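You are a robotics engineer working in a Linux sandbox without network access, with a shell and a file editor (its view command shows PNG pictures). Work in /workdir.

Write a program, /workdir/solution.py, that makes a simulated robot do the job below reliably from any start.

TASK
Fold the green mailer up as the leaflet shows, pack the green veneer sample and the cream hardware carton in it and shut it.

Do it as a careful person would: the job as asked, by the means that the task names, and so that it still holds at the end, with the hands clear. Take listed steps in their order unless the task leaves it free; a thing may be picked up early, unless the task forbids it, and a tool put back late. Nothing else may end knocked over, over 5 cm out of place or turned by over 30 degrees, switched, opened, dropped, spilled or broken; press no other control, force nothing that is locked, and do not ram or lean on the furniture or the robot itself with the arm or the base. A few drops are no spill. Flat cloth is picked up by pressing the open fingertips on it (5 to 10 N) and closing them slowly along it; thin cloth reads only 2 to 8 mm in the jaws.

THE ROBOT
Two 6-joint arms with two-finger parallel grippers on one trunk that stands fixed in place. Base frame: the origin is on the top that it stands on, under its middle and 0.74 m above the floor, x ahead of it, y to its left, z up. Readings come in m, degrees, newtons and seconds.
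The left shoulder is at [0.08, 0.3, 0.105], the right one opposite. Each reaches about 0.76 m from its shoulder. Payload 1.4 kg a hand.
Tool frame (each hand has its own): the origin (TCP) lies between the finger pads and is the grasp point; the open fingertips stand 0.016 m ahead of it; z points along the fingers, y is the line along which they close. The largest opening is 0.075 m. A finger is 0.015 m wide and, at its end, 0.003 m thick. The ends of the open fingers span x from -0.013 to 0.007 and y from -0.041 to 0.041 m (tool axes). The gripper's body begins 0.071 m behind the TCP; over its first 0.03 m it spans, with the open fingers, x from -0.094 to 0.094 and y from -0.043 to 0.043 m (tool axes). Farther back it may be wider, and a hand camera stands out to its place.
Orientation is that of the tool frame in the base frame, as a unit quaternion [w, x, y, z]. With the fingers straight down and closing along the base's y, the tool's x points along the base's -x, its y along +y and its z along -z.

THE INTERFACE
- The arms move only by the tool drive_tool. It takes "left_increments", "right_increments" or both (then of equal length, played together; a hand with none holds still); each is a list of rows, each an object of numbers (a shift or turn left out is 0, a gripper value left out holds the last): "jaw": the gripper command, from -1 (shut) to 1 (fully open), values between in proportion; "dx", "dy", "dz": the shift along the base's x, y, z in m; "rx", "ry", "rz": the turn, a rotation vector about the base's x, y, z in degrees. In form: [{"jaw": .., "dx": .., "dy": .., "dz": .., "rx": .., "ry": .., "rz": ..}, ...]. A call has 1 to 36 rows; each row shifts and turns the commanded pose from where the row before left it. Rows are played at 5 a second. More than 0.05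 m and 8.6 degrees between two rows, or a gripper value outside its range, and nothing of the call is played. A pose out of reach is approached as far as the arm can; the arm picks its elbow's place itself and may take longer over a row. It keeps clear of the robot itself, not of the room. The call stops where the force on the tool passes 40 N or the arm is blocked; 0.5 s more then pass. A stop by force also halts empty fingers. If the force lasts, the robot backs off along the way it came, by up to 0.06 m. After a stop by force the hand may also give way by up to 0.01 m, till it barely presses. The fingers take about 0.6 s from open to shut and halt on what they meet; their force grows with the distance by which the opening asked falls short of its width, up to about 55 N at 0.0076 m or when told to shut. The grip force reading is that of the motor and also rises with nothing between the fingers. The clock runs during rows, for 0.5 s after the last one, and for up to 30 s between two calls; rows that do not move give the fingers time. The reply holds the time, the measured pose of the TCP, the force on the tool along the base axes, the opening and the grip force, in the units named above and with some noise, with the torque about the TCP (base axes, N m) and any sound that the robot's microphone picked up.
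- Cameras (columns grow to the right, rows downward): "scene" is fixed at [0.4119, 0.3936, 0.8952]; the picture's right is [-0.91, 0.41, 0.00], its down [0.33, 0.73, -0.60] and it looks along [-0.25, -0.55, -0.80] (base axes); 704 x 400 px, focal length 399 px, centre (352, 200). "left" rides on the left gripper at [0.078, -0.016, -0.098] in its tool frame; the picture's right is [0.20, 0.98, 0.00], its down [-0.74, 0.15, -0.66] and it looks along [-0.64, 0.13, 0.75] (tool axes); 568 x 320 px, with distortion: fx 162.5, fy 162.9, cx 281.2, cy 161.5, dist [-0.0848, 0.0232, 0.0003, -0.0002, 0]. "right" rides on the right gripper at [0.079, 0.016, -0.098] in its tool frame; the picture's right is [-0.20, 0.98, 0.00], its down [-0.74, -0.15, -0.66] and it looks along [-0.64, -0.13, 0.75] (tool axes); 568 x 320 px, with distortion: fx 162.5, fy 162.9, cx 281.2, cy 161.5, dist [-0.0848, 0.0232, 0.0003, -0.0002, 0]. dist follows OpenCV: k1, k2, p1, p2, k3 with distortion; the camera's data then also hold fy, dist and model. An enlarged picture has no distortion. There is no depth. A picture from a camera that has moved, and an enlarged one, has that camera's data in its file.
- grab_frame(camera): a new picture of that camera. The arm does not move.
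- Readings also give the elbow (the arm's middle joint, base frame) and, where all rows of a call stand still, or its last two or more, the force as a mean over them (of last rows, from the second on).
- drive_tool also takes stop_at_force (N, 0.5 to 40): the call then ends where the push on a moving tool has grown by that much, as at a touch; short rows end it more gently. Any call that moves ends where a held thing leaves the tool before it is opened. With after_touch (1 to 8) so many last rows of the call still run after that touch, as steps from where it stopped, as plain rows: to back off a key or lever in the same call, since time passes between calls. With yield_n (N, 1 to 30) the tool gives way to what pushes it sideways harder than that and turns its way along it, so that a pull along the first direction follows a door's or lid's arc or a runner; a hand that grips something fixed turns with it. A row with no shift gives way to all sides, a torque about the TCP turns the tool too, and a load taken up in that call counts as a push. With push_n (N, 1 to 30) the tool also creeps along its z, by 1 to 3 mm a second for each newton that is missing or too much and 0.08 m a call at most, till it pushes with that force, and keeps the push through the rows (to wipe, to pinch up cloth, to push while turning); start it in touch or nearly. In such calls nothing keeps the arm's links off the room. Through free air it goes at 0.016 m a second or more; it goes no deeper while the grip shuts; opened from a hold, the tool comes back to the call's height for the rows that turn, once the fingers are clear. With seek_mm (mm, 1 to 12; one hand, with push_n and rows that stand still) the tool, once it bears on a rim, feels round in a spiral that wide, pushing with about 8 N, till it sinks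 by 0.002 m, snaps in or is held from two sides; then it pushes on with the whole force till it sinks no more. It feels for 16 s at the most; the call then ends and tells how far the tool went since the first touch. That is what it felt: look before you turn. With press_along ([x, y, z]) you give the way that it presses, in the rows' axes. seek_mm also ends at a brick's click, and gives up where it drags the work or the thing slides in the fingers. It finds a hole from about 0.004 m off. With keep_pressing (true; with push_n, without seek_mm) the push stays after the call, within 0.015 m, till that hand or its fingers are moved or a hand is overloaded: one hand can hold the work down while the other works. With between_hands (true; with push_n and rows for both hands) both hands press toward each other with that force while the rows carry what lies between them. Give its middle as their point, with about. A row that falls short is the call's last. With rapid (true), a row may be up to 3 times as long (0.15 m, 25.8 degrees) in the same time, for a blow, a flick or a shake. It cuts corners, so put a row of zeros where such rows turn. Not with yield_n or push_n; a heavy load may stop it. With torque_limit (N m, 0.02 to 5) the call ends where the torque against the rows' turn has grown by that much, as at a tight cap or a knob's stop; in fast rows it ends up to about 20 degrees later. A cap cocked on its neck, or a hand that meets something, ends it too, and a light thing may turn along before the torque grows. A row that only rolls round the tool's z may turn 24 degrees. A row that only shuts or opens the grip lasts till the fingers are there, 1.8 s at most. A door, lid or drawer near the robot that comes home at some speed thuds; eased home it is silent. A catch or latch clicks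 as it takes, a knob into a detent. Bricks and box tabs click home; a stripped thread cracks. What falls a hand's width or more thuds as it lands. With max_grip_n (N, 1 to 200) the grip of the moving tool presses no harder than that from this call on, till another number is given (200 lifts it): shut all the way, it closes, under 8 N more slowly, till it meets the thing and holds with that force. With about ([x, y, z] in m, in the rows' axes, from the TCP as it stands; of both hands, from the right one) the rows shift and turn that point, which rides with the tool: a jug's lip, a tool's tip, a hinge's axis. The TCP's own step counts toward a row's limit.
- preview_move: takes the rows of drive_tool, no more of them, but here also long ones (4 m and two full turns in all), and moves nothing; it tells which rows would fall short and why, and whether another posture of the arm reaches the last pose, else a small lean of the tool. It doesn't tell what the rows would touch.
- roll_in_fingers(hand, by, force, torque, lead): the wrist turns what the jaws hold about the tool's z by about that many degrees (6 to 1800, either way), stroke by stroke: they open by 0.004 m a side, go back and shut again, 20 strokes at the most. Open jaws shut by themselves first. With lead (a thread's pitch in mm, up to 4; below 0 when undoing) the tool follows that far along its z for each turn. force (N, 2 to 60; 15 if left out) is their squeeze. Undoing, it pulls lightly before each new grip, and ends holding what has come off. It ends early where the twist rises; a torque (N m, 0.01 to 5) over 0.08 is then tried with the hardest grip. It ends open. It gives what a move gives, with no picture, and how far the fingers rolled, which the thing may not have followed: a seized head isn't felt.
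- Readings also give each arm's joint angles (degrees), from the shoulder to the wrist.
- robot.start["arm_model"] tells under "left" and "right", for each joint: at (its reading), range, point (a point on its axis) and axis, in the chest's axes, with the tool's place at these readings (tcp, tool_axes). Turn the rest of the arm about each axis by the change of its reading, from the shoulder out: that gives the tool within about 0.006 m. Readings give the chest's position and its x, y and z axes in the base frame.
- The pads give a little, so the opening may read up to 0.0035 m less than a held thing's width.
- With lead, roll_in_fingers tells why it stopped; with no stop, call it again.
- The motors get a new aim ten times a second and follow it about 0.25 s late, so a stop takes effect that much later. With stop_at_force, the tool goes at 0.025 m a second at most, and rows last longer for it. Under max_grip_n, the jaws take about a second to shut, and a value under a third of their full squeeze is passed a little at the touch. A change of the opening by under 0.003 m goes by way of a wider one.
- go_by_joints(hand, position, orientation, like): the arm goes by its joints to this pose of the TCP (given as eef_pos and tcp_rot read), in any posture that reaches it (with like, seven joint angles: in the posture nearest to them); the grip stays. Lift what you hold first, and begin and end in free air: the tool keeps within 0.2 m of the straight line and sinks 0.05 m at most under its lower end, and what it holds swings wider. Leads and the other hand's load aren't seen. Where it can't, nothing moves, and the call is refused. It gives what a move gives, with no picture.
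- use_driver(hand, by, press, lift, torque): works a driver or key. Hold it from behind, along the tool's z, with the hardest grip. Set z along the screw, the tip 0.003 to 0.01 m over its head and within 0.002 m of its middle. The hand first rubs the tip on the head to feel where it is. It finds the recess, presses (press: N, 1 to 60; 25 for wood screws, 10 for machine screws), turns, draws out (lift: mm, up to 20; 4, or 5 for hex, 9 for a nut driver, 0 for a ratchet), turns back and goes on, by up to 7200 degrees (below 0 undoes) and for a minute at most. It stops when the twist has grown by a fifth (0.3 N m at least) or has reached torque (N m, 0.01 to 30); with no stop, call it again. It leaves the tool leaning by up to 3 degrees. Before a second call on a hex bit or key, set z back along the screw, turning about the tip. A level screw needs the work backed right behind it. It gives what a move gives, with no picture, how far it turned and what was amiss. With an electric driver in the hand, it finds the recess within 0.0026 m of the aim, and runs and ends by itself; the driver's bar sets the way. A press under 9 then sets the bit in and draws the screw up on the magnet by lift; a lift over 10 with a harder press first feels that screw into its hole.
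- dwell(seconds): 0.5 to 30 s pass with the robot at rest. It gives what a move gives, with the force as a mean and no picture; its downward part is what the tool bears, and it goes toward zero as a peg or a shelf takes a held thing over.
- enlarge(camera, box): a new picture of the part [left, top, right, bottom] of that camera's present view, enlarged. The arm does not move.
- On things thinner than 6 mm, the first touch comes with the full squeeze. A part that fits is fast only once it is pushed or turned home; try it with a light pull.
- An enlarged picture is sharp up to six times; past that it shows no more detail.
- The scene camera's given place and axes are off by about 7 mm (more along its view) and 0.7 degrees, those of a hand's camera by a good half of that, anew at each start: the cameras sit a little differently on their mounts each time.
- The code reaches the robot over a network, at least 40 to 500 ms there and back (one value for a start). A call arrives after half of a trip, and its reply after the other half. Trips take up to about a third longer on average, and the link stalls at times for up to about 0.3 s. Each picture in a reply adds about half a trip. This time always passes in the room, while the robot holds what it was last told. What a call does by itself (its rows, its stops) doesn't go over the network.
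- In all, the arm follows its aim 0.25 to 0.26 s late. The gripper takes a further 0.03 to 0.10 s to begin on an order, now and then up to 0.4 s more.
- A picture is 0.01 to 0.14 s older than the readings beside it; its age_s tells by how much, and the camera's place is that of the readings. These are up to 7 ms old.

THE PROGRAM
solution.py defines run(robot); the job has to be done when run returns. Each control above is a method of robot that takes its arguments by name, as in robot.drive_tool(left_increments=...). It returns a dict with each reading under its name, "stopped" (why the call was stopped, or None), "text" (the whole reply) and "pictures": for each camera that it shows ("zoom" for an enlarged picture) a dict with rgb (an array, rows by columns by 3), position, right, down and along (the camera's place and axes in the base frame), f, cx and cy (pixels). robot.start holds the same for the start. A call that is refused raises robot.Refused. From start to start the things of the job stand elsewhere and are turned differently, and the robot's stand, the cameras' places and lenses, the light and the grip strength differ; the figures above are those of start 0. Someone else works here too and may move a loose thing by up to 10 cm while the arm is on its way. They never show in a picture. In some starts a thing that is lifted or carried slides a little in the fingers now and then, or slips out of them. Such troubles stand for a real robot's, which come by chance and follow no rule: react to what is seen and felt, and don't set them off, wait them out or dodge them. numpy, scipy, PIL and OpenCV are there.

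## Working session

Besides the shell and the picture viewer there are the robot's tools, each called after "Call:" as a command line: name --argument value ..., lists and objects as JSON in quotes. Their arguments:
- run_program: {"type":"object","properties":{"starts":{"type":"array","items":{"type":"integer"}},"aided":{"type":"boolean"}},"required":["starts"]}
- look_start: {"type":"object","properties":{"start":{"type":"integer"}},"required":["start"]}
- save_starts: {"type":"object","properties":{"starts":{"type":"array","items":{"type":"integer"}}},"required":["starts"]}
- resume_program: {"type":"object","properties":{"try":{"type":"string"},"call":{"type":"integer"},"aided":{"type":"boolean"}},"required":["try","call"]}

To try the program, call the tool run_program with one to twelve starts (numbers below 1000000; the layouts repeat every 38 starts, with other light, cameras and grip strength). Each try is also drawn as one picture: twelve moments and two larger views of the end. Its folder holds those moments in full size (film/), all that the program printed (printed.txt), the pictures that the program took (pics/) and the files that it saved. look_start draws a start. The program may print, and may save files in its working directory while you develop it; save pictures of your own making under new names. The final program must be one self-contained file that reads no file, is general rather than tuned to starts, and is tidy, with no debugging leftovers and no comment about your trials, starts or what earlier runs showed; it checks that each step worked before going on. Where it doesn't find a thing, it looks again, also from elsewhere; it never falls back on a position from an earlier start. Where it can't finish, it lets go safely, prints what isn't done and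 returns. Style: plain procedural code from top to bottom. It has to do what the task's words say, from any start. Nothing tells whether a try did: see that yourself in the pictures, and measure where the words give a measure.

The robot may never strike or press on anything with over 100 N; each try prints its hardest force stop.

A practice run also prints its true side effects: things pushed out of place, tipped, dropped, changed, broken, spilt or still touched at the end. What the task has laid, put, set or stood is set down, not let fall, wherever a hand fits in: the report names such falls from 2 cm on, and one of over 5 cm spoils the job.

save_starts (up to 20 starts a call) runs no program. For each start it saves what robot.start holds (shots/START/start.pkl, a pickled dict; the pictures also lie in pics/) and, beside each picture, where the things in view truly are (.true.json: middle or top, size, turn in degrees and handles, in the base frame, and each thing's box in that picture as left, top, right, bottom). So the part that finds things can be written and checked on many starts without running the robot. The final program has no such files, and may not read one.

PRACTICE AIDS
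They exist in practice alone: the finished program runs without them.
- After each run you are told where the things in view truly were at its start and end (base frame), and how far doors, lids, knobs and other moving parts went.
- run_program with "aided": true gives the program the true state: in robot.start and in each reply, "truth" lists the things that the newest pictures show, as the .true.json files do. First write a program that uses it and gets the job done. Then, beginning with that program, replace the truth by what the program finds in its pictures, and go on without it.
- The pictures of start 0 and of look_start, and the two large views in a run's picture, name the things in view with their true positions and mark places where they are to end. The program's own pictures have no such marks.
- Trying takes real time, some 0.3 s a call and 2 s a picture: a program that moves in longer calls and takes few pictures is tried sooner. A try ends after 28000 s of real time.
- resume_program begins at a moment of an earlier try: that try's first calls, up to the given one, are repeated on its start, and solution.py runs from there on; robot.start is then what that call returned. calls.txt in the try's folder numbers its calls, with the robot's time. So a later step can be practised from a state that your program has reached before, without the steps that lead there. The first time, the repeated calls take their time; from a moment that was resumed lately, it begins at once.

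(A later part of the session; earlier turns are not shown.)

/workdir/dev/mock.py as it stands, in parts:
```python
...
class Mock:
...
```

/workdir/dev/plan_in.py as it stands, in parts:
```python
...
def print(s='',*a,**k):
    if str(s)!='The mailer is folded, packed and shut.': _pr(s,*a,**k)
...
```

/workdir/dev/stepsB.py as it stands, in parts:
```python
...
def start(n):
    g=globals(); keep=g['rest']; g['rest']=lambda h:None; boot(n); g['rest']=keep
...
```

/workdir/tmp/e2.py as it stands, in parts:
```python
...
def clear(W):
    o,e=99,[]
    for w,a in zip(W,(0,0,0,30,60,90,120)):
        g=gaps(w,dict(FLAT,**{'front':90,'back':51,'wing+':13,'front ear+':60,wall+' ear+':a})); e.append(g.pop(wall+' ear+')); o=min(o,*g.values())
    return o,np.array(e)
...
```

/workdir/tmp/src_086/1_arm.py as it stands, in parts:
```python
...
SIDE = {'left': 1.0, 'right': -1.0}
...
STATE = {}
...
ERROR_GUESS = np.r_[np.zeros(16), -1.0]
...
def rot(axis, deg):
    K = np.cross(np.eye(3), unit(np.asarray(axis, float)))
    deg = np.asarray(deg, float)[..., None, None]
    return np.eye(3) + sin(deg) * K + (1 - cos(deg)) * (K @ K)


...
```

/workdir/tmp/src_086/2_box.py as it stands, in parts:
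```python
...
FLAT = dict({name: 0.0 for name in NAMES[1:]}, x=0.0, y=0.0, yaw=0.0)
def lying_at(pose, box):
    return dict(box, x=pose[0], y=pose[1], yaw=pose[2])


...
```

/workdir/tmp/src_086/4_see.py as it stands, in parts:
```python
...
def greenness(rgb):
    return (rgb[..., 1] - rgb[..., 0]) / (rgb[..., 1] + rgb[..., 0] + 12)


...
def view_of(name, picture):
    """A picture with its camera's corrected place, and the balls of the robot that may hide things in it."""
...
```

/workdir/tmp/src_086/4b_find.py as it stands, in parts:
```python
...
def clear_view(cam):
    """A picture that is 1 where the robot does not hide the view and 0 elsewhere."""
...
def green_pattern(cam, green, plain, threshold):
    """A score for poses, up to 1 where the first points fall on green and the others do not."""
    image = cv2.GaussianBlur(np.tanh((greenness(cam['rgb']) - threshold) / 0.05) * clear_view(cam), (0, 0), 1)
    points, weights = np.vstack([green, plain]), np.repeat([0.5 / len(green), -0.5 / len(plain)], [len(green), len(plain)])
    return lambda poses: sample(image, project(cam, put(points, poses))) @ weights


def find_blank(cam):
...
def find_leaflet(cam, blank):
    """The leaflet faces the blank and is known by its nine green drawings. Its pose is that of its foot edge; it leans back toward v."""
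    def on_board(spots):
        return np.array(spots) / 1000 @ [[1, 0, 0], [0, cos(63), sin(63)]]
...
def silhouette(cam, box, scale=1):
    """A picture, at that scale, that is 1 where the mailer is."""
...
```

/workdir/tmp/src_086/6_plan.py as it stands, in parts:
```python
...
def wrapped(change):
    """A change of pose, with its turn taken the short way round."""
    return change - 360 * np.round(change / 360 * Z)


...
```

Call:
save_starts --starts '[100,101,102,103,104,105,106,107,108,109,110,111,112,113,114,115,116,117,118,119]'

```text
shots/100: start.pkl, pics/000_scene.true.json, pics/000_right.true.json, pics/000_left.true.json
shots/101: start.pkl, pics/000_scene.true.json, pics/000_right.true.json, pics/000_left.true.json
shots/102: start.pkl, pics/000_scene.true.json, pics/000_right.true.json, pics/000_left.true.json
shots/103: start.pkl, pics/000_scene.true.json, pics/000_right.true.json, pics/000_left.true.json
shots/104: start.pkl, pics/000_scene.true.json, pics/000_right.true.json, pics/000_left.true.json
shots/105: start.pkl, pics/000_scene.true.json, pics/000_right.true.json, pics/000_left.true.json
shots/106: start.pkl, pics/000_scene.true.json, pics/000_right.true.json, pics/000_left.true.json
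shots/107: start.pkl, pics/000_scene.true.json, pics/000_right.true.json, pics/000_left.true.json
shots/108: start.pkl, pics/000_scene.true.json, pics/000_right.true.json, pics/000_left.true.json
shots/109: start.pkl, pics/000_scene.true.json, pics/000_right.true.json, pics/000_left.true.json
shots/110: start.pkl, pics/000_scene.true.json, pics/000_right.true.json, pics/000_left.true.json
shots/111: start.pkl, pics/000_scene.true.json, pics/000_right.true.json, pics/000_left.true.json
shots/112: start.pkl, pics/000_scene.true.json, pics/000_right.true.json, pics/000_left.true.json
shots/113: start.pkl, pics/000_scene.true.json, pics/000_right.true.json, pics/000_left.true.json
shots/114: start.pkl, pics/000_scene.true.json, pics/000_right.true.json, pics/000_left.true.json
shots/115: start.pkl, pics/000_scene.true.json, pics/000_right.true.json, pics/000_left.true.json
shots/116: start.pkl, pics/000_scene.true.json, pics/000_right.true.json, pics/000_left.true.json
shots/117: start.pkl, pics/000_scene.true.json, pics/000_right.true.json, pics/000_left.true.json
shots/118: start.pkl, pics/000_scene.true.json, pics/000_right.true.json, pics/000_left.true.json
shots/119: start.pkl, pics/000_scene.true.json, pics/000_right.true.json, pics/000_left.true.json
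```

Call:
save_starts --starts '[120,121,122,123,124,125,126,127,128,129,130,131,132,133,134,135,136,137,138,139]'

```text
shots/120: start.pkl, pics/000_scene.true.json, pics/000_right.true.json, pics/000_left.true.json
shots/121: start.pkl, pics/000_scene.true.json, pics/000_right.true.json, pics/000_left.true.json
shots/122: start.pkl, pics/000_scene.true.json, pics/000_right.true.json, pics/000_left.true.json
shots/123: start.pkl, pics/000_scene.true.json, pics/000_right.true.json, pics/000_left.true.json
shots/124: start.pkl, pics/000_scene.true.json, pics/000_right.true.json, pics/000_left.true.json
shots/125: start.pkl, pics/000_scene.true.json, pics/000_right.true.json, pics/000_left.true.json
shots/126: start.pkl, pics/000_scene.true.json, pics/000_right.true.json, pics/000_left.true.json
shots/127: start.pkl, pics/000_scene.true.json, pics/000_right.true.json, pics/000_left.true.json
shots/128: start.pkl, pics/000_scene.true.json, pics/000_right.true.json, pics/000_left.true.json
shots/129: start.pkl, pics/000_scene.true.json, pics/000_right.true.json, pics/000_left.true.json
shots/130: start.pkl, pics/000_scene.true.json, pics/000_right.true.json, pics/000_left.true.json
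shots/131: start.pkl, pics/000_scene.true.json, pics/000_right.true.json, pics/000_left.true.json
shots/132: start.pkl, pics/000_scene.true.json, pics/000_right.true.json, pics/000_left.true.json
shots/133: start.pkl, pics/000_scene.true.json, pics/000_right.true.json, pics/000_left.true.json
shots/134: start.pkl, pics/000_scene.true.json, pics/000_right.true.json, pics/000_left.true.json
shots/135: start.pkl, pics/000_scene.true.json, pics/000_right.true.json, pics/000_left.true.json
shots/136: start.pkl, pics/000_scene.true.json, pics/000_right.true.json, pics/000_left.true.json
shots/137: start.pkl, pics/000_scene.true.json, pics/000_right.true.json, pics/000_left.true.json
shots/138: start.pkl, pics/000_scene.true.json, pics/000_right.true.json, pics/000_left.true.json
shots/139: start.pkl, pics/000_scene.true.json, pics/000_right.true.json, pics/000_left.true.json
```

```bash
cd /workdir && ./ed <<'E'
sub('4b','''def green_pattern(cam, green, plain, threshold):
    """A score for poses, up to 1 where the first points fall on green and the others do not."""
    image = cv2.GaussianBlur(np.tanh((greenness(cam['rgb']) - threshold) / 0.05) * clear_view(cam), (0, 0), 1)''','''def green_pattern(cam, green, plain, threshold, mask=1):
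    """A score for poses, up to 1 where the first points fall on green and the others do not."""
    image = cv2.GaussianBlur(np.tanh((greenness(cam['rgb']) - threshold) / 0.05) * clear_view(cam) * mask, (0, 0), 1)''',
'''    score = green_pattern(cam, on_board(drawings), on_board(paper), np.median(greenness(cam['rgb'])) + 0.055)''',
'''    off_blank = 1 - cv2.dilate(silhouette(cam, lying_at(blank, FLAT)), np.ones((7, 7)))
    score = green_pattern(cam, on_board(drawings), on_board(paper), np.median(greenness(cam['rgb'])) + 0.055, off_blank)''')
E
cat > dev/tfind.py <<'E'
exec(open('/workdir/dev/sh.py').read())
from multiprocessing import Pool
def one(n):
    m=Mock(n); STATE.clear(); STATE.update(robot=m,reading=m.start,error=dict.fromkeys(SIDE,ERROR_GUESS),mount={},items={},load={})
    cam=view_of('scene',m.start['pictures']['scene']); T={t['name']:t for t in m.start['truth']}
    b,s=find_blank(cam); l,ls=find_leaflet(cam,b); t=T['green mailer']; L=T.get('leaflet')
    e=wrapped(b-[*t['centre'][:2],t['yaw']]); el=wrapped(l-[*L['centre'][:2],L['yaw']]) if L else 0*Z
    el[:2]=el[:2]@rot(Z,l[2])[:2,:2]
    return n,s,ls,np.hypot(*e[:2])*1000,e[2],el[0]*1000,el[1]*1000,el[2],wrapped(l-b)[2]
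N=sorted(int(x) for x in os.listdir('/workdir/shots'))
R=np.array(Pool(2).map(one,N)); np.set_printoptions(precision=2)
print('n blank leaf  dpos dyaw | leaf du dv dyaw rel'); print(np.percentile(R,[0,5,50,95,100],axis=0)); print(R[np.argsort(R[:,2])[:4]]); print(R[np.argsort(R[:,1])[:3]])
E
time python3 dev/tfind.py
```

```text
n blank leaf  dpos dyaw | leaf du dv dyaw rel
[[   0.      0.38    0.35    0.25 -177.    -52.42 -120.32   -6.   -174.1 ]
 [   3.95    0.49    0.42    3.37   -2.5    -6.25  -96.04   -0.63 -113.14]
 [  69.5     0.72    0.58   14.52   -0.5     0.      0.      0.     -1.5 ]
 [ 135.05    0.83    0.69   37.07    1.     14.93    0.      2.42   40.73]
 [ 139.      0.86    0.71   78.59    2.    193.    503.29  144.7   109.2 ]]
[[121.     0.52   0.35  39.45   0.5  193.   503.29 144.7  109.2 ]
 [  3.     0.59   0.37  10.49   0.   -14.35 -88.48  -5.4  -40.4 ]
 [102.     0.5    0.42  38.28  -1.     0.     0.     0.    46.8 ]
 [ 15.     0.53   0.42  25.58  -1.5    0.     0.     0.    -1.6 ]]
[[  10.      0.38    0.66   26.98 -177.      0.      0.      0.   -174.1 ]
 [ 100.      0.47    0.69   78.59  -29.5     0.      0.      0.     63.4 ]
 [  35.      0.47    0.57    9.74   -1.      0.      0.      0.    -14.2 ]]
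real	0m9.913s
user	0m15.482s
sys	0m3.522s
```

```bash
cd /workdir && ./lt 86 12; ./lt 86 25; ./lt 86 16; cat src/5_folds.py
```

```text
12: E#37 THERE IS NO PLACE WHERE BOTH HANDS REAC drag17(-10,-2) #50rafrwa #56rafrwa #62rafrwa #68rafrwa E#74 THERE IS NO PLACE WHERE BOTH HANDS REAC #102rabawa E#102 THERE IS NO PLACE WHERE BOTH HANDS REA #116ovbawa ! 138 stopped in row 11 (left hand): the arm was blocked (ha E#140 A MOVE WAS CUT SHORT #149ovbawa ! 152 stopped in row 11 (left hand): the arm was blocked (ha E#154 A MOVE WAS CUT SHORT #164ovbawa ! 167 stopped in row 11 (left hand): the arm was blocked (ha E#169 A MOVE WAS CUT SHORT #179ovbawa ! 182 stopped in row 11 (left hand): the arm was blocked (ha E#184 A MOVE WAS CUT SHORT #194ovbawa ! 197 stopped in row 11 (left hand): the arm was blocked (ha E#199 A MOVE WAS CUT SHORT E#209 THE BACK PANEL IS NOT FOLDED END#216 t502 real562 F
25: E#39 THERE IS NO PLACE WHERE BOTH HANDS REAC E#42 THE VENEER SAMPLE IS NOT IN THE JAWS drag16(-4,0) ! 54 stopped in row 11 (left hand): the force on the tool pa E#56 A MOVE WAS CUT SHORT #73rafrwa drag3(4,12) #78rafrwa drag3(4,4) #83rafrwa #89rafrwa #95rafrwa E#105 THERE IS NO PLACE WHERE BOTH HANDS REA #133rabawa E#133 THERE IS NO PLACE WHERE BOTH HANDS REA #149ovbawa ! 171 stopped in row 11 (right hand): the arm was blocked (h E#173 A MOVE WAS CUT SHORT #182ovbawa ! 198 stopped in row 11 (right hand): the arm was blocked (h E#200 A MOVE WAS CUT SHORT #209ovbawa ! 212 stopped in row 11 (right hand): the arm was blocked (h E#214 A MOVE WAS CUT SHORT #223ovbawa ! 226 stopped in row 11 (right hand): the arm was blocked (h E#228 A MOVE WAS CUT SHORT #237ovbawa ! 240 stopped in row 11 (right hand): the arm was blocked (h E#242 A MOVE WAS CUT SHORT END#243 t570 real683 F
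16: ! 31 stopped in row 18 (right hand): the arm was blocked ! 34 stopped in row 3 (right hand): the arm was blocked ! 37 stopped in row 5 (right hand): the arm was blocked ! 40 stopped in row 3 (right hand): the arm was blocked ! 45 stopped in row 9 (right hand): the arm was blocked ! 48 stopped in row 3 (right hand): the arm was blocked ! 51 stopped in row 3 (right hand): the arm was blocked ! 54 stopped in row 3 (right hand): the arm was blocked E#75 THE LOAD HAS SLIPPED OUT OF THE JAWS ! 81 stopped in row 10 (right hand): the arm was blocked ! 84 stopped in row 3 (right hand): the arm was blocked ! 89 stopped in row 18 (right hand): the arm was blocked ! 92 stopped in row 3 (right hand): the arm was blocked drag17(-6,0) #110rafrwa #121rafrwa ! 125 stopped in row 18 (right hand): the arm was blocked ! 128 stopped in row 3 (right hand): the arm was blocked #132rafrwa #139rafrwa l#151 l 0.67 l#165 l 0.58 l#168 l 0.65 l#173 l 0.67 l#176 l 0.67 ! 178 stopped in row 12 (right hand): the arm was blocked #201rabawa #216ovbawa #232foeaf- #252foeab- #258foeaf+ #271foeab+ #277raflo+ #291raflo- #312rofiwao- ! 318 stopped in row 8 (right hand): the arm was blocked ! 321 stopped in row 3 (right hand): the arm was blocked E#323 A MOVE WAS CUT SHORT #331rofiwao- ! 338 stopped in row 6 (right hand): the arm was blocked ! 341 stopped in row 3 (right hand): the arm was blocked ! 365 heard: click, click #370rosewao+ ! 384 heard: click, click #388sewao+ #394sewao- #412puin l#423 r 0.53 l#426 r 0.48 l#429 r 0.43 E#429 THE MAILER DOES NOT LOOK AS EXPECTED l#438 r 0.42 l#441 r 0.57 l#444 r 0.59 #444puin ! 451 stopped in row 17 (right hand): the arm was blocked ! 454 stopped in row 3 (right hand): the arm was blocked E#456 A MOVE WAS CUT SHORT #468puin ! 471 stopped in row 5 (right hand): the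 arm was blocked ! 474 stopped in row 3 (right hand): the arm was blocked ! 479 stopped in row 17 (right hand): the arm was blocked ! 482 stopped in row 3 (right hand): the arm was blocked ! 494 stopped in row 19 (right hand): the arm was blocked ! 497 stopped in row 3 (right hand): the arm was blocked E#499 A MOVE WAS CUT SHORT #511puin ! 512 stopped in row 20 (right hand): the arm was blocked ! 515 stopped in row 3 (right hand): the arm was blocked ! 525 stopped in row 36 (right hand): the arm was blocked ! 528 stopped in row 3 (right hand): the arm was blocked ! 531 stopped in row 8 (right hand): the arm was blocked ! 534 stopped in row 3 (right hand): the arm was blocked ! 541 stopped in row 10 (right hand): the arm was blocked ! 544 stopped in row 3 (right hand): the arm was blocked ! 549 stopped in row 30 (right hand): the arm was blocked ! 552 stopped in row 3 (right hand): the arm was blocked ! 557 stopped in row 25 (right hand): the arm was blocked ! 560 stopped in row 3 (right hand): the arm was blocked ! 565 stopped in row 29 (right hand): the arm was blocked ! 568 stopped in row 3 (right hand): the arm was blocked ! 571 stopped in row 36 (right hand): the arm was blocked ! 577 stopped in row 16 (right hand): the arm was blocked ! 580 stopped in row 3 (right hand): the arm was blocked ! 585 stopped in row 8 (right hand): the arm was blocked ! 590 stopped in row 4 (right hand): the arm was blocked ! 593 stopped in row 3 (right hand): the arm was blocked ! 598 stopped in row 23 (right hand): the arm was blocked ! 601 stopped in row 3 (right hand): the arm was blocked ! 604 stopped in row 2 (right hand): the arm was blocked ! 607 stopped in row 3 (right hand): the arm was blocked E#611 THE VENEER SAMPLE IS NOT TO BE FOUND #619puin ! 623 stopped in row 19 (right hand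): the arm was blocked ! 626 stopped in row 3 (right hand): the arm was blocked ! 629 stopped in row 21 (right hand): the arm was blocked ! 632 stopped in row 3 (right hand): the arm was blocked ! 635 stopped in row 2 (right hand): the arm was blocked ! 638 stopped in row 3 (right hand): the arm was blocked ! 646 stopped in row 6 (right hand): the arm was blocked ! 649 stopped in row 3 (right hand): the arm was blocked ! 654 stopped in row 12 (right hand): the arm was blocked ! 657 stopped in row 3 (right hand): the arm was blocked ! 660 stopped in row 13 (right hand): the arm was blocked ! 663 stopped in row 3 (right hand): the arm was blocked ! 670 stopped in row 13 (right hand): the arm was blocked ! 673 stopped in row 3 (right hand): the arm was blocked E#675 A MOVE WAS CUT SHORT END#676 t1588 real2330
# ---------------------------------------------------------------- the hands' paths, in the mailer's axes

def tipped(angle):
    """The axes of a tool whose jaws close along v, its fingers tipped by the angle toward the front wall's edge."""
    return tool_axes(-Y * sin(angle) - Z * cos(angle), X)


def pinch_path(wall, u):
    """One finger presses beside the front wall's hinge, the other nips its edge, and the hand tips over and back."""
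    reach = 0.0608 * cos(wall)
    outer, wide = -np.sign(tipped(0)[1, 1]), min(OPEN, reach + 0.014)
    beside = np.array([u, -0.0615 - reach, 0])
    heel = beside + wide * Y + CARD * Z
    ways = [step(beside + 0.06 * Z, tipped(-6), wide, outer),
            step(beside + 0.008 * Z, tipped(-6), wide, outer, pace=0.02),
            step(beside, tipped(-6), wide, outer, -4 * Z, pace=0.004),
            step((beside + heel) / 2, tipped(-3.5), wide, 0, -15 * Z)]
    for share in (0.25, 0.5, 0.75, 1, 1):
        width = wide - share * 0.005
        way = step(heel - Y * width / 2 * (1 - 0.6 * share) - 0.001 * Z, tipped(share - 3.5), width, -0.6 * share * outer, -17 * Z)
        ways.append(dict(way, width=wide - 0.016 * share))
    for angle, press in [(a, 17) for a in np.r_[0, np.linspace(4, 55, 8)]] + [(55, 6), (12, 5)]:
        way = step(heel + 0.003 * sin(angle) * Z, tipped(angle), wide - 0.005 - 0.003 * sin(angle), -outer, -press * Z, 0.016)
        ways.append(dict(way, width=wide - 0.022))
    return ways + [step(heel + 0.004 * Z, tipped(5), OPEN, -outer), step(heel + 0.07 * Z, tipped(0), OPEN, -outer)]


def overfold_path(wall, u):
    """The closing jaws stand the half raised front wall up, and the hand bends it on past upright."""
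    hinge, inner, wide = np.array([u, -0.0565, CARD / 2]), np.sign(tipped(0)[1, 1]), min(OPEN, 0.0608 * cos(wall) + 0.018)
    heel = hinge + [0, 0.004, CARD / 2]
    ways = [step(heel + height * Z, tipped(0), wide, inner) for height in (0.07, 0.008)]
    ways += [step(heel, tipped(0), width, inner, -12 * Z, 0.005) for width in [wide] + [0.003] * 4]
    ways += [step(hinge - 0.009 * tipped(angle)[:, 2], tipped(angle), 0, 0, -4 * Z, 0.02) for angle in (0, 46, 46)]
    ways += [step(hinge + 0.011 * Z, tipped(-6), width, pace=0.02) for width in (0, 0.04, 0.04, 0.04)]
    return ways + [backed_off(ways[-1], 0.07)]


def grip(u, v, heading, side, width=0):
    """The fingertips either side of the flat card at (u, v), pointing along the heading, the camera to one side."""
    along = rot(Z, heading)[:, 0]
    return step([u, v, CARD / 2], tool_axes(along, side * np.cross(Z, along)), width, pace=0.02)


def on_panel(way, name, **angles):
    return placed([way], *panel_frames(dict(FLAT, **angles))[name])[0]


def front_hold(hold, wall, lift=0, width=0, press=0):
    """The grip on the front wall. A hold is the hand, the side that it comes from and its fingers' heading."""
    _, side, heading = hold
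    u = {135: 0.025, 85: -0.03}.get(heading, 0.04)
    way = backed_off(on_panel(grip(u, -0.08, heading, -1, width), 'front', front=wall), lift, Z)
    return mirrored([dict(way, force=-press * Z, at=(PANELS['front']['hinge'] + u * X - way['p']) @ way['R'])], side)[0]


def hold_path(hold, wall):
    astride = front_hold(hold, wall, width=0.04)
    return [backed_off(astride, 0.075), astride] + [front_hold(hold, wall)] * 3


def press_path(hold, far_forward):
    """Shut fingers come down on the bottom, from over the front wall; far forward, they leave room for the back wall to lean in."""
    u, v, heading, lean, force = (0.06, -0.023, 110, 60, 16) if far_forward else (0.03, 0.005, hold[2] - 10, 68, 12)
    R = on_panel(grip(0, 0, heading, 1 if far_forward and hold[2] != 125 else -1), 'front', front=lean)['R']
    press = mirrored([step([u, v, CARD + 0.002], R, 0, 0, -force * Z, 0.01)], hold[1])[0]
    return [dict(backed_off(press, 0.09, Z), pace=0.03), dict(backed_off(press, 0.018, Z), pace=0.02), backed_off(press, 0.002, Z), press, press]


def wing_catch(heading):
    """The open jaws come in from the side and take the + wing of the lifted blank, then sink with it."""
    catch = backed_off(on_panel(grip(0.105, 0.16, heading, 1, OPEN), 'wing+', **{'wing+': 28}), 0.038, Z)
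    return [backed_off(catch, 0.065, X), catch, dict(catch, width=0),
            on_panel(grip(0.105, 0.17, heading, 1), 'wing+', back=18, **{'wing+': 25})]


def back_path(top, heading):
    """With the + wing loose between the jaws, the hand raises the back wall to the top angle and lets it come back half way."""
    R = grip(0, 0, heading, 1)['R']
    stages = (20, 25, 0), (45, 20, 1.5), (0.76 * top, 14, 2.5), (top, 8, 3.5), (top, 8, 3.5), (0.75 * top, 8, 0), (0.48 * top, 8, 0)
    ways = [on_panel(step([0.1, 0.173, 0], R, 0.03, -np.sign(R[2, 1]), push * Z, 0.02), 'wing+', back=wall, **{'wing+': wing})
            for wall, wing, push in stages]
    return ways + [backed_off(ways[-1], 0.055)]


def back_push_path(wall):
    """Shut fingers go under the tuck flap's + edge and push the half raised back wall past upright."""
    ways = [step([0.055, 0.0565 + 0.18 * cos(a), 0.18 * sin(a)], rot(X, 20) @ leaning(45, 0, -140), 0, 0,
                 (a > wall) * np.array([0, -sin(a), cos(a)]), 0.02) for a in np.r_[np.linspace(max(wall - 20, 6), 121, 6), 121, 95, 70, 46]]
    return [backed_off(ways[0], 0.06, X)] + ways + [backed_off(ways[-1], 0.06, X)]


def sweep(tips, first, last, force):
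    """Shut fingers go behind a + flap and push it round through the tips (u, v, z, flap's angle), leaning as they go."""
    tips, first, last = np.array(tips, float), np.array(first), np.array(last)
    ways = [step(tip[:3] / 1000, leaning(*first + (last - first) * tip[3] / tips[-1, 3]), 0, 0,
                 force * (tip[3] > 0) * np.array([-sin(tip[3]), -np.sign(tips[0, 1]) * cos(tip[3]), 0]), 0.02) for tip in tips]
    return [backed_off(ways[0], 0.04)] + ways + [ways[-1], backed_off(ways[4], 0), backed_off(ways[3], 0.012, X), backed_off(ways[3], 0.06)]


def ear_paths(wall):
    if wall == 'front':
        tips = [(128, -79, 38, 0), (131, -65, 38, 0), (131, -47, 38, 30), (121, -30, 38, 60), (103, -21, 38, 90), (87, -20, 38, 120)]
        return sweep(tips, (17, 9, 7), (38, -17, -3), 2.3), sweep(tips, (16, -18, -112), (46, -22, -119), 2.3)
    tips = [(128, 98, 16, 0), (131, 82, 16, 0), (132, 58, 24, 30), (124, 40, 30, 60), (103, 31, 35, 90), (82, 32, 36, 120)]
    return [sweep(tips, (43, 3, -113), (52, -22, -126), 2.3)]


def at_wing(u, v, z, push=(0, 0, 0), width=0, lean=0):
    return step(np.array([u, v, z]) / 1000, leaning(50, lean, 0), width / 1000, 1, push, 0.02)


def wing_back_path():
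    """The fingers push the bent + wing back, out of the side flap's way."""
    return [at_wing(160, 25, 150), at_wing(127, 28, 114), at_wing(127, 48, 114)] + [at_wing(125, 75, 114, 2 * Y)] * 3 + [
        at_wing(127, 35, 114), at_wing(160, 25, 150)]


def wing_path():
    """A stroke at the + wing's edge breaks its crease; a second one brings it round, and the jaws nip it flat on the lid."""
    first = [(150, 84, 120), (128, 78, 110), (128, 54, 110)] + [(119, 20, 110, (-1.5, -3, 0))] * 2
    second = [(155, 35, 120), (140, 84, 120), (117, 80, 116), (114, 35, 116, (-1.3, -2.7, 0))]
    nip = [(101, 22, 124, (-2.7, -1.3, 0))] * 2 + [(102, 24, 128, -2 * X, 54)] * 6 + [(80, 26, 130, -3 * X, 52), (63, 33, 132, -2 * X, 42)]
    nip += [(65, 56, 132)] * 5 + [(65, 40, 132, 0 * X, 34), (130, 40, 132, 0 * X, 34)]
    return [at_wing(*numbers, lean=22) for numbers in first + second] + [at_wing(*numbers) for numbers in nip]


def ear_hold(wall, ear, width=0, press=0):
    """The grip on the back wall's + ear."""
    way = on_panel(grip(0.124, 0.09, -147, 1, width), 'back ear+', **{'back': wall, 'back ear+': ear})
    return dict(way, force=-press * Z, at=(PANELS['back']['hinge'] + 0.09 * X - way['p']) @ way['R'])


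def both_ears(width=0, press=0):
    """The grip across both + ears, which keeps the front and the back wall upright."""
    return step([0.096 + width / 8, 0.015, 0.021], tool_axes(Y - Z, -Z), width, 0, -press * Z, 0.012)


def ear_path_up(wall, top):
    """The jaws take the back wall's + ear, bring the wall to the top angle and open again."""
    wall = max(wall, 47)
    astride = ear_hold(wall, 70, 0.03)
    return [backed_off(astride, 0.06), astride] + [ear_hold(wall, 70)] * 3 + [
        ear_hold(wall + 3, 90, press=8), ear_hold(top, 90, press=10)] + [ear_hold(top - 2, 88, 0.022)] * 2


def both_ears_path():
    return [both_ears(0.022)] + [both_ears()] * 3 + [both_ears(press=8)] + [both_ears(0.016)] * 2 + [backed_off(both_ears(0.016), 0.08)]


def under_flap(tip, lean, push=(0, 0, 0), camera=-120):
    return step(np.array(tip) / 1000, leaning(lean, 0, camera), 0, 0, push, 0.02)


def span(first, second, lean, push=(0, 0, 0), pace=0.015):
    """The fingertips at two points (in mm), the first one pushing, with the hand leant away from its camera."""
    first, second = np.array([first, second]) / 1000
    y = unit(first - second)
    return step(first, rot(y, lean) @ tool_axes(y * y[2] - Z, np.cross(Z, y)), np.linalg.norm(first - second), 1, push, pace)


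def flap_path():
    """The fingers go under the + side flap of the lifted blank and push it well past upright."""
    stages = [((245, -32, 70), 35), ((242, -32, 20), 35), ((202, -32, 20), 37), ((190, -25, 42), 45), ((163, -15, 68), 48, (-0.7, 0, 0.7)),
              ((134, -8, 82), 45, (-1.2, 0, 0.5)), ((107, -8, 68), 45, (-2, 0, 0)), ((84, -8, 58), 45, (-3.3, 0, -0.8))]
    stages += [((70, -8, 49), 45, (-4.2, 0, -2.3))] * 6 + [((107, -8, 60), 45), ((150, -8, 55), 45), ((205, -8, 90), 45)]
    return [under_flap(*numbers) for numbers in stages]


def roll_path(first):
    """One finger rolls the + inner wall over the ears, then the jaws slide down the double wall and squeeze it.

    On the first side, the other finger rights the front wall while the top crease is pressed, and then swings round the corner.
    """
    under = np.array([(224, -15, 40), (200, -15, 37), (188, -15, 54), (165, -15, 68), (134, -11, 82)])
    pushes = [(0, 0, 0), (0, 0, 0), (0, 0, 0.5), (-0.7, 0, 0.7), (-1.2, 0, 0.5)]
    if first:
        ways = [under_flap(tip, 45, push, -175) for tip, push in zip(under, pushes)] + [span(*numbers) for numbers in (
            ((107, -6, 94), (112, -72, 60), 38, (-2, 0, 0)), ((86, -6, 92), (90, -65, 55), 35, (-3, 0, -1)),
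            ((81, -6, 84), (86, -62, 52), 33, (-2, 0, -4)),
            ((75, -6, 72), (84, -61, 46), 30, (-2, 0, -7)), ((76, -4, 61), (86, -60, 40), 32, (-1.5, 0, -13)),
            ((76, -4, 61), (85, -46, 43), 32, (-1.5, 1, -16), 0.004), ((76, -4, 59), (85, -45, 41), 32, (-1.5, 1, -19), 0.001),
            ((71, -6, 57), (84, -61, 36), 22, (-1.5, 0, -6)),
            ((71, -12, 58), (100, -68, 36), 16, (-1.5, 0, -4.5)), ((71, -20, 58), (120, -52, 32), -5, (-1.5, 0, -4.5)))]
    else:
        ways = [span(tip, tip + (1, 0, -1), -15, push) for tip, push in zip(under, pushes)] + [span(*numbers) for numbers in (
            ((107, -14, 94), (140, -14, 66), -20, (-2, 0, 0)), ((86, -14, 92), (122, -14, 65), -20, (-3, 0, -1)),
            ((81, -14, 84), (118, -14, 58), -20, (-2, 0, -4)),
            ((72, -14, 72), (109, -14, 49), -20, (-1.5, 0, -4.5)))]
    return ways + [span(*numbers) for numbers in (
        ((71, -24, 57), (103, -24, 37), -20, (-1, 0, -4.5)), ((69, -24, 45), (101, -24, 32), -20, (0, 0, -4)),
        ((71, -18, 28), (102, -18, 22), -18, (0, 0, -3)), ((72, -14, 15), (102, -14, 12), -20, (0, 0, -3)),
        ((72, -14, 15), (101, -14, 12), -20))] + [double_wall(0.013)] * 3


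def double_wall(height, width=0, press=0):
    """The jaws astride the + double wall."""
    return step([0.095, -0.014, height], leaning(0, -20, -90), width, 0, press * (0.08 * X - Z), 0.012)


def latch_path():
    """The jaws rub down the double wall, loosen, take it anew, and at last leave it."""
    return [double_wall(0.014, 0, 8), double_wall(0.011, 0, 14), double_wall(0.011, 0.012, 8), double_wall(0.024, 0.012),
            double_wall(0.011, 0.03), backed_off(double_wall(0.06, 0.03), 0.035)]


def seat_path():
    """The jaws right the front wall and slide down it, till a finger's side presses the + double wall home."""
    def astride(wall, height, width, press=0):
        way = on_panel(grip(0.038, -0.055 - height, 145, -1, width), 'front', front=wall)
        return dict(way, force=-press * Z, at=([0.08, -0.05, 0.06] - way['p']) @ way['R'])
    return [backed_off(astride(86, 0.048, 0.03), 0.06), astride(86, 0.048, 0.03)] + [astride(86, 0.046, 0.004)] * 2 + [
        astride(95, 0.046, 0.004), astride(95, 0.044, 0.004, 5)] + [astride(95, 0.037, 0.004, 22)] * 3 + [
        astride(88, 0.042, 0.03), astride(88, 0.05, 0.03), backed_off(astride(88, 0.055, 0.03), 0.04)]


def in_front(v, z, lean, push_v=0, push_z=0, out=35):
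    """Shut fingers on the mailer's middle line (mm), leant out to the + side and by lean toward the lid."""
    axes = rot(X, -lean) @ leaning(out + max(0, z - 120) / 5, 0, 0)
    return step(np.array([5, v, z]) / 1000, axes, 0, 0, (0, push_v, push_z), 0.015)


def lid_path(lid):
    """The fingers go behind the straight tuck flap and stroke the lid down, which keeps the mailer from tipping."""
    down = [(a, r, 1) for a, r in ((0, 154), (15, 143), (30, 133), (45, 126), (60, 122), (75, 120), (90, 120), (90, 120)) if a > lid - 15]
    stages = [(down[0][0] - 14, 177, 0), (down[0][0] - 13, 160, 0)] + down + [(70, 122, 0), (50, 128, 0), (28, 145, 0)]
    return [dict(in_front(58 - r * sin(a) + 5 * cos(a), 62.5 + r * cos(a) + 5 * sin(a), -max(a, 0) / 6,
                          push * (sin(a) - cos(a)), -push * (sin(a) + cos(a))), alone=True) for a, r, push in stages]


def backer(push=0):
    return step([0, 0.062, 0.042], leaning(35, 20, 0), 0, 0, -push * Y, 0.015)


def backing_path():
    return [backed_off(backer(), 0.06, unit(Y + 3 * Z)), backer()]


def on_tuck(lid, tuck, lever, push, along=0):
    """The fingertips on the tuck flap, that far from its hinge (mm), pushing square to it and along it."""
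    a, b = lid + 90, lid + tuck + 90
    v = 56.5 + 109.5 * cos(a) + lever * cos(b) + 4.5 * sin(b)
    z = 62.5 + 109.5 * sin(a) + lever * sin(b) - 4.5 * cos(b)
    return in_front(v, z, -10 - tuck / 7, -push * sin(b) - along * cos(b), push * cos(b) - along * sin(b), 18)


def crease_path():
    """The fingers bend the tuck flap over the front wall, slip round its edge and push that up and in."""
    return [on_tuck(88, 0, 44, 2, 1), on_tuck(88, 20, 44, 4.5, 1.5), on_tuck(88, 45, 45, 4.7)] + [
        in_front(v, z, -6, push, 0, 18) for v, z, push in (
            (-92, 10, 3.3), (-84, 12, 4.7), (-74, 32, 4.7), (-68, 62, 4.2), (-60, 76, 4), (-48, 78, 4), (-40, 78, 4),
            (-75, 78, 0), (-105, 85, 0))]


def tuck_path(lid, tuck):
    """The fingers push the creased tuck flap in over the front wall and take it down."""
    return [backed_off(on_tuck(lid, tuck, 38, 0), 0.025, unit(Z - Y))] + [on_tuck(*numbers) for numbers in (
        (lid, tuck, 38, 0), (lid + 4, 80, 38, 1.5), (56, 95, 38, 2.5), (55, 106, 38, 3.3), (56, 114, 38, 4), (61, 114, 38, 4), (68, 110, 38, 3.5, -1))]


def shut_path():
    return [in_front(*numbers, out=18) for numbers in ((-72, 72, -25), (-70, 125, -20), (-34, 125, -15), (-38, 95, -15, 0, -4),
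                                                       (-42, 64, -15, 0, -8), (-42, 66, -15), (-42, 120, -15))]
```

```bash
cd /workdir && cat lt | head -50; ./lt 86 16 28-56 | cut -c1-2500; grep -n "blocked" runs/086_start16/log.txt | head -5 | cut -c1-400
```

```text
#!/usr/bin/env python3
"""./lt RUN START [from-to ...]: compact log; without ranges the steps and the lines round the first trouble"""
import sys,glob,re
L=[re.sub(r'\.([] ])',r'\1',re.sub(' +',' ',l.strip()).replace('[ ','[').replace(' ]',']')) for l in open(glob.glob('/workdir/runs/%03d_start%s'%(int(sys.argv[1]),sys.argv[2]))[0]+'/log.txt')]
N=[];n=0
for l in L:
    m=re.search(r'(?:#|^\.|^! )(\d+)',l); n=int(m[1]) if m else n; N.append(n)
if sys.argv[3:]:
    for r in sys.argv[3:]: a,b=map(int,r.split('-')); print('; '.join(l for l,n in zip(L,N) if a<=n<=b))
else:
    o=[]
    for l in L:
        if not l: continue
        if l[0]=='>': w=l.split(); o.append(w[0][1:]+''.join(p[:2] for p in w[1].split('_'))+(w[2][0]+w[-1][-1] if w[2:] else ''))
        elif l.startswith('TROUBLE'): o.append(' '.join(l.split()[:-1])[6:50].upper())
        elif l[0]=='!' and 'held thing' not in l: o.append(l[:60])
        elif l[:2]=='l#' and float(l.split()[2])<.7: o.append(' '.join(l.split()[:3]))
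        elif l[:3] in('END','dra','Tra'): o.append(l[:22])
    print(sys.argv[2]+':',' '.join(o))
cal#29 l 10 off [-22.5 1.2 -0.3]; ! 31 stopped in row 18 (right hand): the arm was blocked; ! 34 stopped in row 3 (right hand): the arm was blocked; ! 37 stopped in row 5 (right hand): the arm was blocked; ! 40 stopped in row 3 (right hand): the arm was blocked; ! 45 stopped in row 9 (right hand): the arm was blocked; ! 48 stopped in row 3 (right hand): the arm was blocked; ! 51 stopped in row 3 (right hand): the arm was blocked; ! 54 stopped in row 3 (right hand): the arm was blocked
3:  ! 31 stopped in row 18 (right hand): the arm was blocked
4:  ! 34 stopped in row 3 (right hand): the arm was blocked
5:  ! 37 stopped in row 5 (right hand): the arm was blocked
6:  ! 40 stopped in row 3 (right hand): the arm was blocked
7:  ! 45 stopped in row 9 (right hand): the arm was blocked
```

```bash
cd /workdir && cat dev/real.py; cat src/8b_items.py
```

```text
# ---- development overlay
import pickle,traceback,time
from PIL import Image
np.set_printoptions(precision=3,suppress=True,linewidth=170)
DBG=dict(tt={},T={},pics=[],n=0,states={},off=np.zeros(3),old=dict(FLAT),v=0,cpu=time.time())
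def log(*a):
    if 'f' not in DBG: DBG['f']=open('log.txt','w')
    print(*a,file=DBG['f']); DBG['f'].flush()
TN={'front':'front wall','back':'back wall','lid':'lid','tuck':'tuck flap'}
for t_,s_ in (('+','right'),('-','left')): TN.update({'outer'+t_:s_+' outer wall','top'+t_:s_+' wall top','inner'+t_:s_+' inner wall','front ear'+t_:s_+' front ear','back ear'+t_:s_+' back ear','wing'+t_:s_+' lid wing'})
IN={'veneer sample':'green veneer sample','hardware carton':'cream hardware carton'}
SH=lambda n:''.join(w[0] for w in n.split())+n[-1] if n[-1] in '+-' else n[0].upper()
def tbox(T=None):
    T=T or DBG['T']; m=T['green mailer']
    return dict(FLAT,x=m['centre'][0],y=m['centre'][1],yaw=m['yaw'],**{n:T['green mailer '+t]['now'] for n,t in TN.items() if 'green mailer '+t in T})
def mine(pose):
    "true pose -> the program's frame"
    o=DBG['off']; return rot(Z,o[2])@(np.array(pose)*[1,1,0])+o+pose[2]*Z
def tpose(n='green mailer'): m=DBG['T'][n]; return np.r_[m['centre'][:2],m['yaw']]
def tstate():
    if 'green mailer' not in DBG['T']: return ''
    b=tbox(); old=DBG['old']; ch=[n for n in NAMES[1:] if abs(b[n]-old[n])>2.4]; old.update({n:b[n] for n in ch}); t=DBG['T']['green mailer']['tilt']
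    return ('tilt%d '%t if t>1 else '')+' '.join('%s=%.0f'%(SH(n),b[n]) for n in ch)
def est():
    if 'green mailer' not in DBG['T']: return 'M%.0f,%.0f,%.0f '%tuple(wrapped(box_pose())*[100,100,1])+' '.join('%s%.0f'%(SH(n),STATE['box'][n]) for n in NAMES[1:] if abs(STATE['box'][n]-DBG['old'][n])>5)+(DBG['old'].update(STATE['box']) or '')
    b=tbox(); e=wrapped(box_pose()-mine(tpose()))
    return 'M%.0f,%.0f,%.0f '%tuple(tpose()*[100,100,1])+('STALE ' if DBG.get('stale') else '')+'e%.0f,%.0f,%.0f '%tuple(np.round(e*[1000,1000,1])+0)+tstate()+''.join(' ~%s%.0f'%(SH(n),STATE['box'][n]) for n in NAMES[1:] if abs(STATE['box'][n]-b[n])>(4 if n in DBG.get('uns',()) else 12))
def pause(s): STATE['reading']=STATE['robot'].dwell(seconds=s)
def keep(): DBG['states'][DBG['n']]=pickle.dumps(({k:v for k,v in STATE.items() if k not in('robot','reading','camera','sightings')},DBG['off'],DBG['old']))
class Spy:
    def __init__(s,r): s.r=r; s.start=r.start; s.Refused=r.Refused; s.upd(r.start)
    def upd(s,r):
        L=r.get('truth') or []
        for x in L: DBG['T'][x['name']]=x
        if L: DBG['stale']='green mailer' not in [x['name'] for x in L] and (DBG.get('stale') or not r.get('pictures'))
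    def __getattr__(s,n):
        def f(**k):
            keep(); t0=time.time(); r=getattr(s.r,n)(**k); DBG['tt'][n[:5]]=DBG['tt'].get(n[:5],0)+np.array([1,time.time()-t0]); s.upd(r); DBG['n']+=1
            ex=[l for l in r.get('text','').split('\n') if l and not re.match('time|left_|right_|chest|left joints|right joints|stops so far',l)]
            if ex and n in('drive_tool','dwell'): log('  !',DBG['n'],re.sub(r'\(the readings are.*one|; the commanded pose.*one|, approached as far as the arm can: row \d+','',' | '.join(ex))[:230])
            for c,p in (r.get('pictures') or {}).items(): DBG['pics'].append((DBG['n'],k.get('camera'),p,{a:b for a,b in STATE['reading'].items() if a not in('pictures','truth')},dict(DBG['T']),[f.name for f in traceback.extract_stack()][-6:]))
            return r
        return f
def say(tag,h=None):
    s=''
    if h:
        w=STATE['way'][h]; p,R=true_forward(h,joints(h))[:2]; B=rot(Z,STATE['box']['yaw']); r=STATE['reading']
        s='%s%sF%sw%.0f'%(h[0],np.round(1000*(p+R@w['at']-w['p']-w['R']@w['at'])@B).astype(int),np.round(np.array(r[h+'_contact_force'])@B).astype(int),1000*opening(h))
    log('  .%d'%DBG['n'],tag,s,tstate())
def shot(name,cam=None): Image.fromarray((snap(cam) if cam else close_up()[0])['rgb'].astype(np.uint8)).save(name+'.png')
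def wrap(name,before=None,after=None):
    old=globals()[name]
    def f(*a,**k):
        if before: before(*a,**k)
        try: r=old(*a,**k)
        except Trouble as e:
            if not hasattr(e,'seen'): e.seen=1; log('TROUBLE#%d'%DBG['n'],str(e)[:60],'>'.join(f.name for f in traceback.extract_tb(e.__traceback__) if f.name!='f'))
            raise
        if after: after(r,*a,**k)
        return r
    f.__name__=name; globals()[name]=f
def _cal(r,h,n):
    if 'green mailer' in DBG['T']:
        t=tpose(); d=wrapped(box_pose()-t)[2]; DBG['off']=np.r_[(box_pose()-rot(Z,d)@t)[:2],d]
    log(' cal#%d'%DBG['n'],h[0],len(STATE['sightings']),'off',np.round(DBG['off']*[1000,1000,1],1))
wrap('calibrate',after=_cal)
wrap('measure',after=lambda r,c,u=():(DBG.update(uns=u),log(' l#%d'%DBG['n'],c[0]['name'][0],'%.2f'%r,est())))
for n_ in 'raise_front_wall raise_back_wall overfold_back_wall fold_ear raise_flap roll_first_wall roll_second_wall seat_wall fold_wing lay_lid shut_lid put_in'.split(): wrap(n_,lambda n,*a,k=n_:log('>#%d'%DBG['n'],k,n if n[-1] in'+-' else ''))
wrap('best_place',after=lambda r,*a,**k:log(' plan %s%.0f(%.0f,%.0f,%.0f)'%(r[0][0][0],r[3],*wrapped(r[2])*[100,100,1]),*r[1][1:]))
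wrap('drag',lambda s,a,g:log(' drag%d(%.0f,%.0f)'%(1000*s[0][2],*100*(g-a)[:2])))
wrap('look'); wrap('do_job'); wrap('put_aside'); wrap('lies_in_mailer',after=lambda r,*a:log(' in',r))
wrap('locate',after=lambda r,n,h=None:log(' loc#%d'%DBG['n'],n[0],np.round(STATE['items'][n]*[100,100,1]),*(['e',np.round(wrapped(2*(STATE['items'][n]-mine(tpose(IN[n]))))*[500,500,.5])] if IN[n] in DBG['T'] else [])))
wrap('move_item',after=lambda r,n,h,*a:log(' moved#%d'%DBG['n'],n[0],h[0]))
def _mv(r,paths,*a,**k):
    f=[f for f in traceback.extract_stack() if f.name not in('f','_mv','move_hands','move','visit','hold_wall')][-1]
    say(f.name[:2]+str(f.lineno)[-3:],list(paths)[0])
wrap('move_hands',after=_mv)
_run=run
def run(robot):
    try:
        if 'RES' in globals():
            s,DBG['off'],DBG['old']=pickle.loads(RES); STATE.update(s,robot=Spy(robot),reading=robot.start,sightings=[]); DBG['n']=RES_N
            if type(robot).__name__=='Mock':
                for h in SIDE: robot.P[h]=forward(h,STATE['command'][h])[:2]
            pause(0.5); STATE['camera']={n:snap(n) for n in('scene','left','right')}; main()
        else: _run(Spy(robot))
    except SystemExit: pass
    except Exception: log('\n'.join(l[:140] for l in traceback.format_exc().split('\n') if not re.match(r'\s*[~^]',l))[-260:])
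    finally:
        log('END#%d t%.0f real%.0f'%(DBG['n'],STATE['reading']['time'],time.time()-DBG['cpu']),*([' '.join('%s%.0f'%(SH(n),tbox()[n]) for n in NAMES[1:])] if 'green mailer' in DBG['T'] else []))
        log('cpu%.0f'%time.process_time(),*['%s %d:%d'%(k,*v) for k,v in DBG['tt'].items()]); keep(); pickle.dump(DBG['pics'],open('pics.pkl','wb')); pickle.dump(DBG['states'],open('states.pkl','wb'))
wrap('in_order',after=lambda r,*a:STATE.update(order=r))
wrap('straighten_wing',lambda n:log('>#%d'%DBG['n'],'straighten',n))
wrap('lift_free',lambda:log(' LIFT FREE'))
# ---------------------------------------------------------------- the items

def grasp(turn, lean):
    """The grip across an item's middle, in its own axes."""
    return step([0, 0, 0.003], rot(Z, turn) @ leaning(lean, 0, 0), 0)


def pick_path(shut):
    astride = dict(shut, width=OPEN)
    return [backed_off(astride, 0.05), dict(astride, pace=0.015)] + [shut] * 5 + [backed_off(shut, 0.035, Z)]


def put_path(shut, floor, over):
    """The item goes down from the height over onto the floor; the jaws open and rise again."""
    down = backed_off(shut, floor, Z)
    loose = dict(down, width=0.062)
    return [backed_off(shut, over, Z), backed_off(down, 0.01, Z), dict(down, pace=0.005), down, loose, loose, backed_off(loose, over - floor, Z)]


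def free_spots(name, poses, margin):
    """Which poses leave the item on the table and clear of the robot and the other things."""
    corners = put(lattice([-0.5, 0, 0.5], [-0.5, 0.5], [0]) * ITEMS[name], poses)
    others = np.vstack([item_balls(), POST[:1], [[*foot_of(hand)[:2], 0, 0.04 + margin] for hand in SIDE]])
    return np.min([on_table(corners).min(-1), leaflet_distance(corners).min(-1) - margin,
                   card_distance(panel_frames(STATE['box']), corners).min(-1) - margin,
                   ball_gap(with_radii(corners, [margin] * 6), others)], 0) > 0


def grips_on(name):
    """The hands and grips that reach the item, with their room. Where it lies too cramped, it is first drawn out."""
    grips = list(product(SIDE, (0, 180), (0, 15, 30, -15, -30)))
    for _ in range(3):
        pose = STATE['last seen'][name] = STATE['items'].pop(name)
        shifts = lattice(*[np.arange(-8, 9) * 0.02] * 2, [0])
        poses = pose + np.vstack([0 * Z, shifts[free_spots(name, pose + np.linspace(0.3 * shifts, shifts, 4), 0.003).all(0)]])
        rooms = np.array([room_at(hand, pick_path(grasp(turn, lean)), poses, 15) for hand, turn, lean in grips])
        if rooms[:, 0].max() > 3:
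            STATE['items'][name] = pose
            return [(*option, room) for option, room in zip(grips, rooms[:, 0]) if room > 3]
        merits = rooms.max(0) * (1 + free_spots(name, poses, 0.022)) - 80 * np.linalg.norm(poses - pose, axis=1)
        goal = poses[merits.argmax()]
        if (goal == pose).all():
            break
        drag(ITEMS[name] * lattice([0, 0.3, -0.3], [0, 0.25, -0.25], [1]), pose, goal)
        STATE['last seen'][name] = goal
        locate(name)
    raise Trouble('no hand can grip the %s' % name)


def rise(hand, height):
    """Take the shut hand straight up to the height, if the arm reaches that far."""
    way = STATE['way'][hand] = dict(STATE['way'][hand], width=0)
    higher = backed_off(way, max(0, height - way['p'][2]), Z)
    if joint_room(postures(hand, [higher])[0]) > 1:
        move(hand, [higher])


def carry(hand, way):
    """Carry the item to the waypoint, and keep it low as far as the mailer allows."""
    low = dict(way, p=np.r_[way['p'][:2], min(way['p'][2], STATE['way'][hand]['p'][2])])
    line = np.linspace(STATE['command'][hand], postures(hand, [low])[0], 15)
    to_mailer = card_distance(panel_frames(STATE['box']), true_forward(hand, line)[0])
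    count = np.cumprod(np.minimum(to_mailer - 0.08, arm_room(hand, line, OPEN, STATE['box'])) > 0.015).sum()
    if count > 2:
        travel(hand, way_at(hand, line[count - 1], 0))
    rise(hand, way['p'][2])
    travel(hand, way)


def move_item(name, hand, shut, path, spot=None):
    """Take the item from the table and set it down by the path, at the spot or in the mailer. Where that fails, it goes back."""
    pose = STATE['items'].pop(name)
    pick, ways = at_pose(pick_path(shut), pose), on_box(path) if spot is None else at_pose(path, spot)
    visit(hand, pick[:-1], max_grip_n=35)
    if abs(opening(hand) - ITEMS[name][1]) > 0.005:
        raise Trouble('the %s is not in the jaws' % name)
    STATE.update(grips={hand: ITEMS[name][1] - 0.007}, load={hand: (item_points(name) - shut['p']) @ shut['R']})
    try:
        move(hand, pick[-1:])
        carry(hand, ways[0])
        if spot is None and mailer_moved(hand):
            ways = on_box(path)
            travel(hand, ways[0])
        move(hand, ways[1:4])
    except Trouble:
        STATE['grips'] = {}
        if abs(opening(hand) - ITEMS[name][1]) < 0.005:
            rise(hand, ways[0]['p'][2])
            visit(hand, at_pose(put_path(shut, 0, 0.035), pose))
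        STATE['last seen'][name] = np.r_[STATE['way'][hand]['p'][:2], pose[2]]
        raise
    finally:
        STATE.update(grips={}, load={})
    move(hand, ways[4:])


def put_aside(name, track):
    """Lay the item aside if it is near the blank's track or where the hands will work."""
    work = np.linspace(track[-1, :2], [0.24, 0], 8)
    frames = panel_frames(FLAT)

    def distance(poses):
        seen = (poses[:, None] - track) * [1, 1, 0]
        to_blank = card_distance(frames, np.einsum('nki,kij->nkj', seen, rot(Z, track[:, 2]))).min(1) - 0.1
        return 1000 * np.minimum(np.minimum(to_blank, 0.5 * (np.linalg.norm(poses[:, None, :2] - work, axis=2).min(1) - 0.43)), 0.02)
    if name in STATE['items'] and distance(STATE['items'][name][None])[0] > -10:
        return
    if name not in STATE['items']:
        locate(name)
    spots = lattice(np.arange(-0.3, 0.7, 0.03), np.arange(-0.84, 0.85, 0.03), range(0, 360, 45))
    options, pose = grips_on(name), STATE['items'].pop(name)
    spots = spots[free_spots(name, spots, 0.035)]
    merit, best, choice = distance(spots) - 20 * np.linalg.norm(wrapped(spots - pose) * [1, 1, 0.001], axis=1), distance(pose[None])[0] + 15, None
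    for hand, turn, lean, room in options:
        behind_post = (spots[:, 0] < 0.13) & (spots[:, 1] * SIDE[hand] < 0.33)
        room = room_at(hand, put_path(grasp(turn, lean), 0, 0.045)[::3], spots, min(room, 12) * ~behind_post)
        scores = merit + 3 * (room - 12) - abs(lean) / 10 - 999 * (room <= 0)
        if scores.max() > best:
            best, choice = scores.max(), (hand, grasp(turn, lean), spots[scores.argmax()])
    STATE['items'][name] = pose
    if choice:
        hand, shut, spot = choice
        rest(OTHER[hand])
        move_item(name, hand, shut, put_path(shut, 0, 0.045), spot)
        STATE['items'][name] = spot


def put_in(name):
    """Set the item into the mailer, on what is there already."""
    if name not in STATE['items']:
        locate(name)
    floor = CARD + sum(ITEMS[other][2] for other in STATE['packed'])
    options = grips_on(name)
    options = [option for option in options if option[3] >= min(5, max(room for *_, room in options))]
    jobs = [(hand, (turn, lean), put_path(grasp(turn + flip, lean), floor, 0.085))
            for hand, turn, lean, _ in options if lean >= min(0, max(option[2] for option in options)) for flip in (0, 180)]
    hand, (turn, lean), ways, _ = arrange(jobs, lambda hold, side: [])
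    release()
    look(hand=hand)
    rest(OTHER[hand])
    locate(name, hand)
    STATE['worker'] = hand
    move_item(name, hand, grasp(turn, lean), ways)
```

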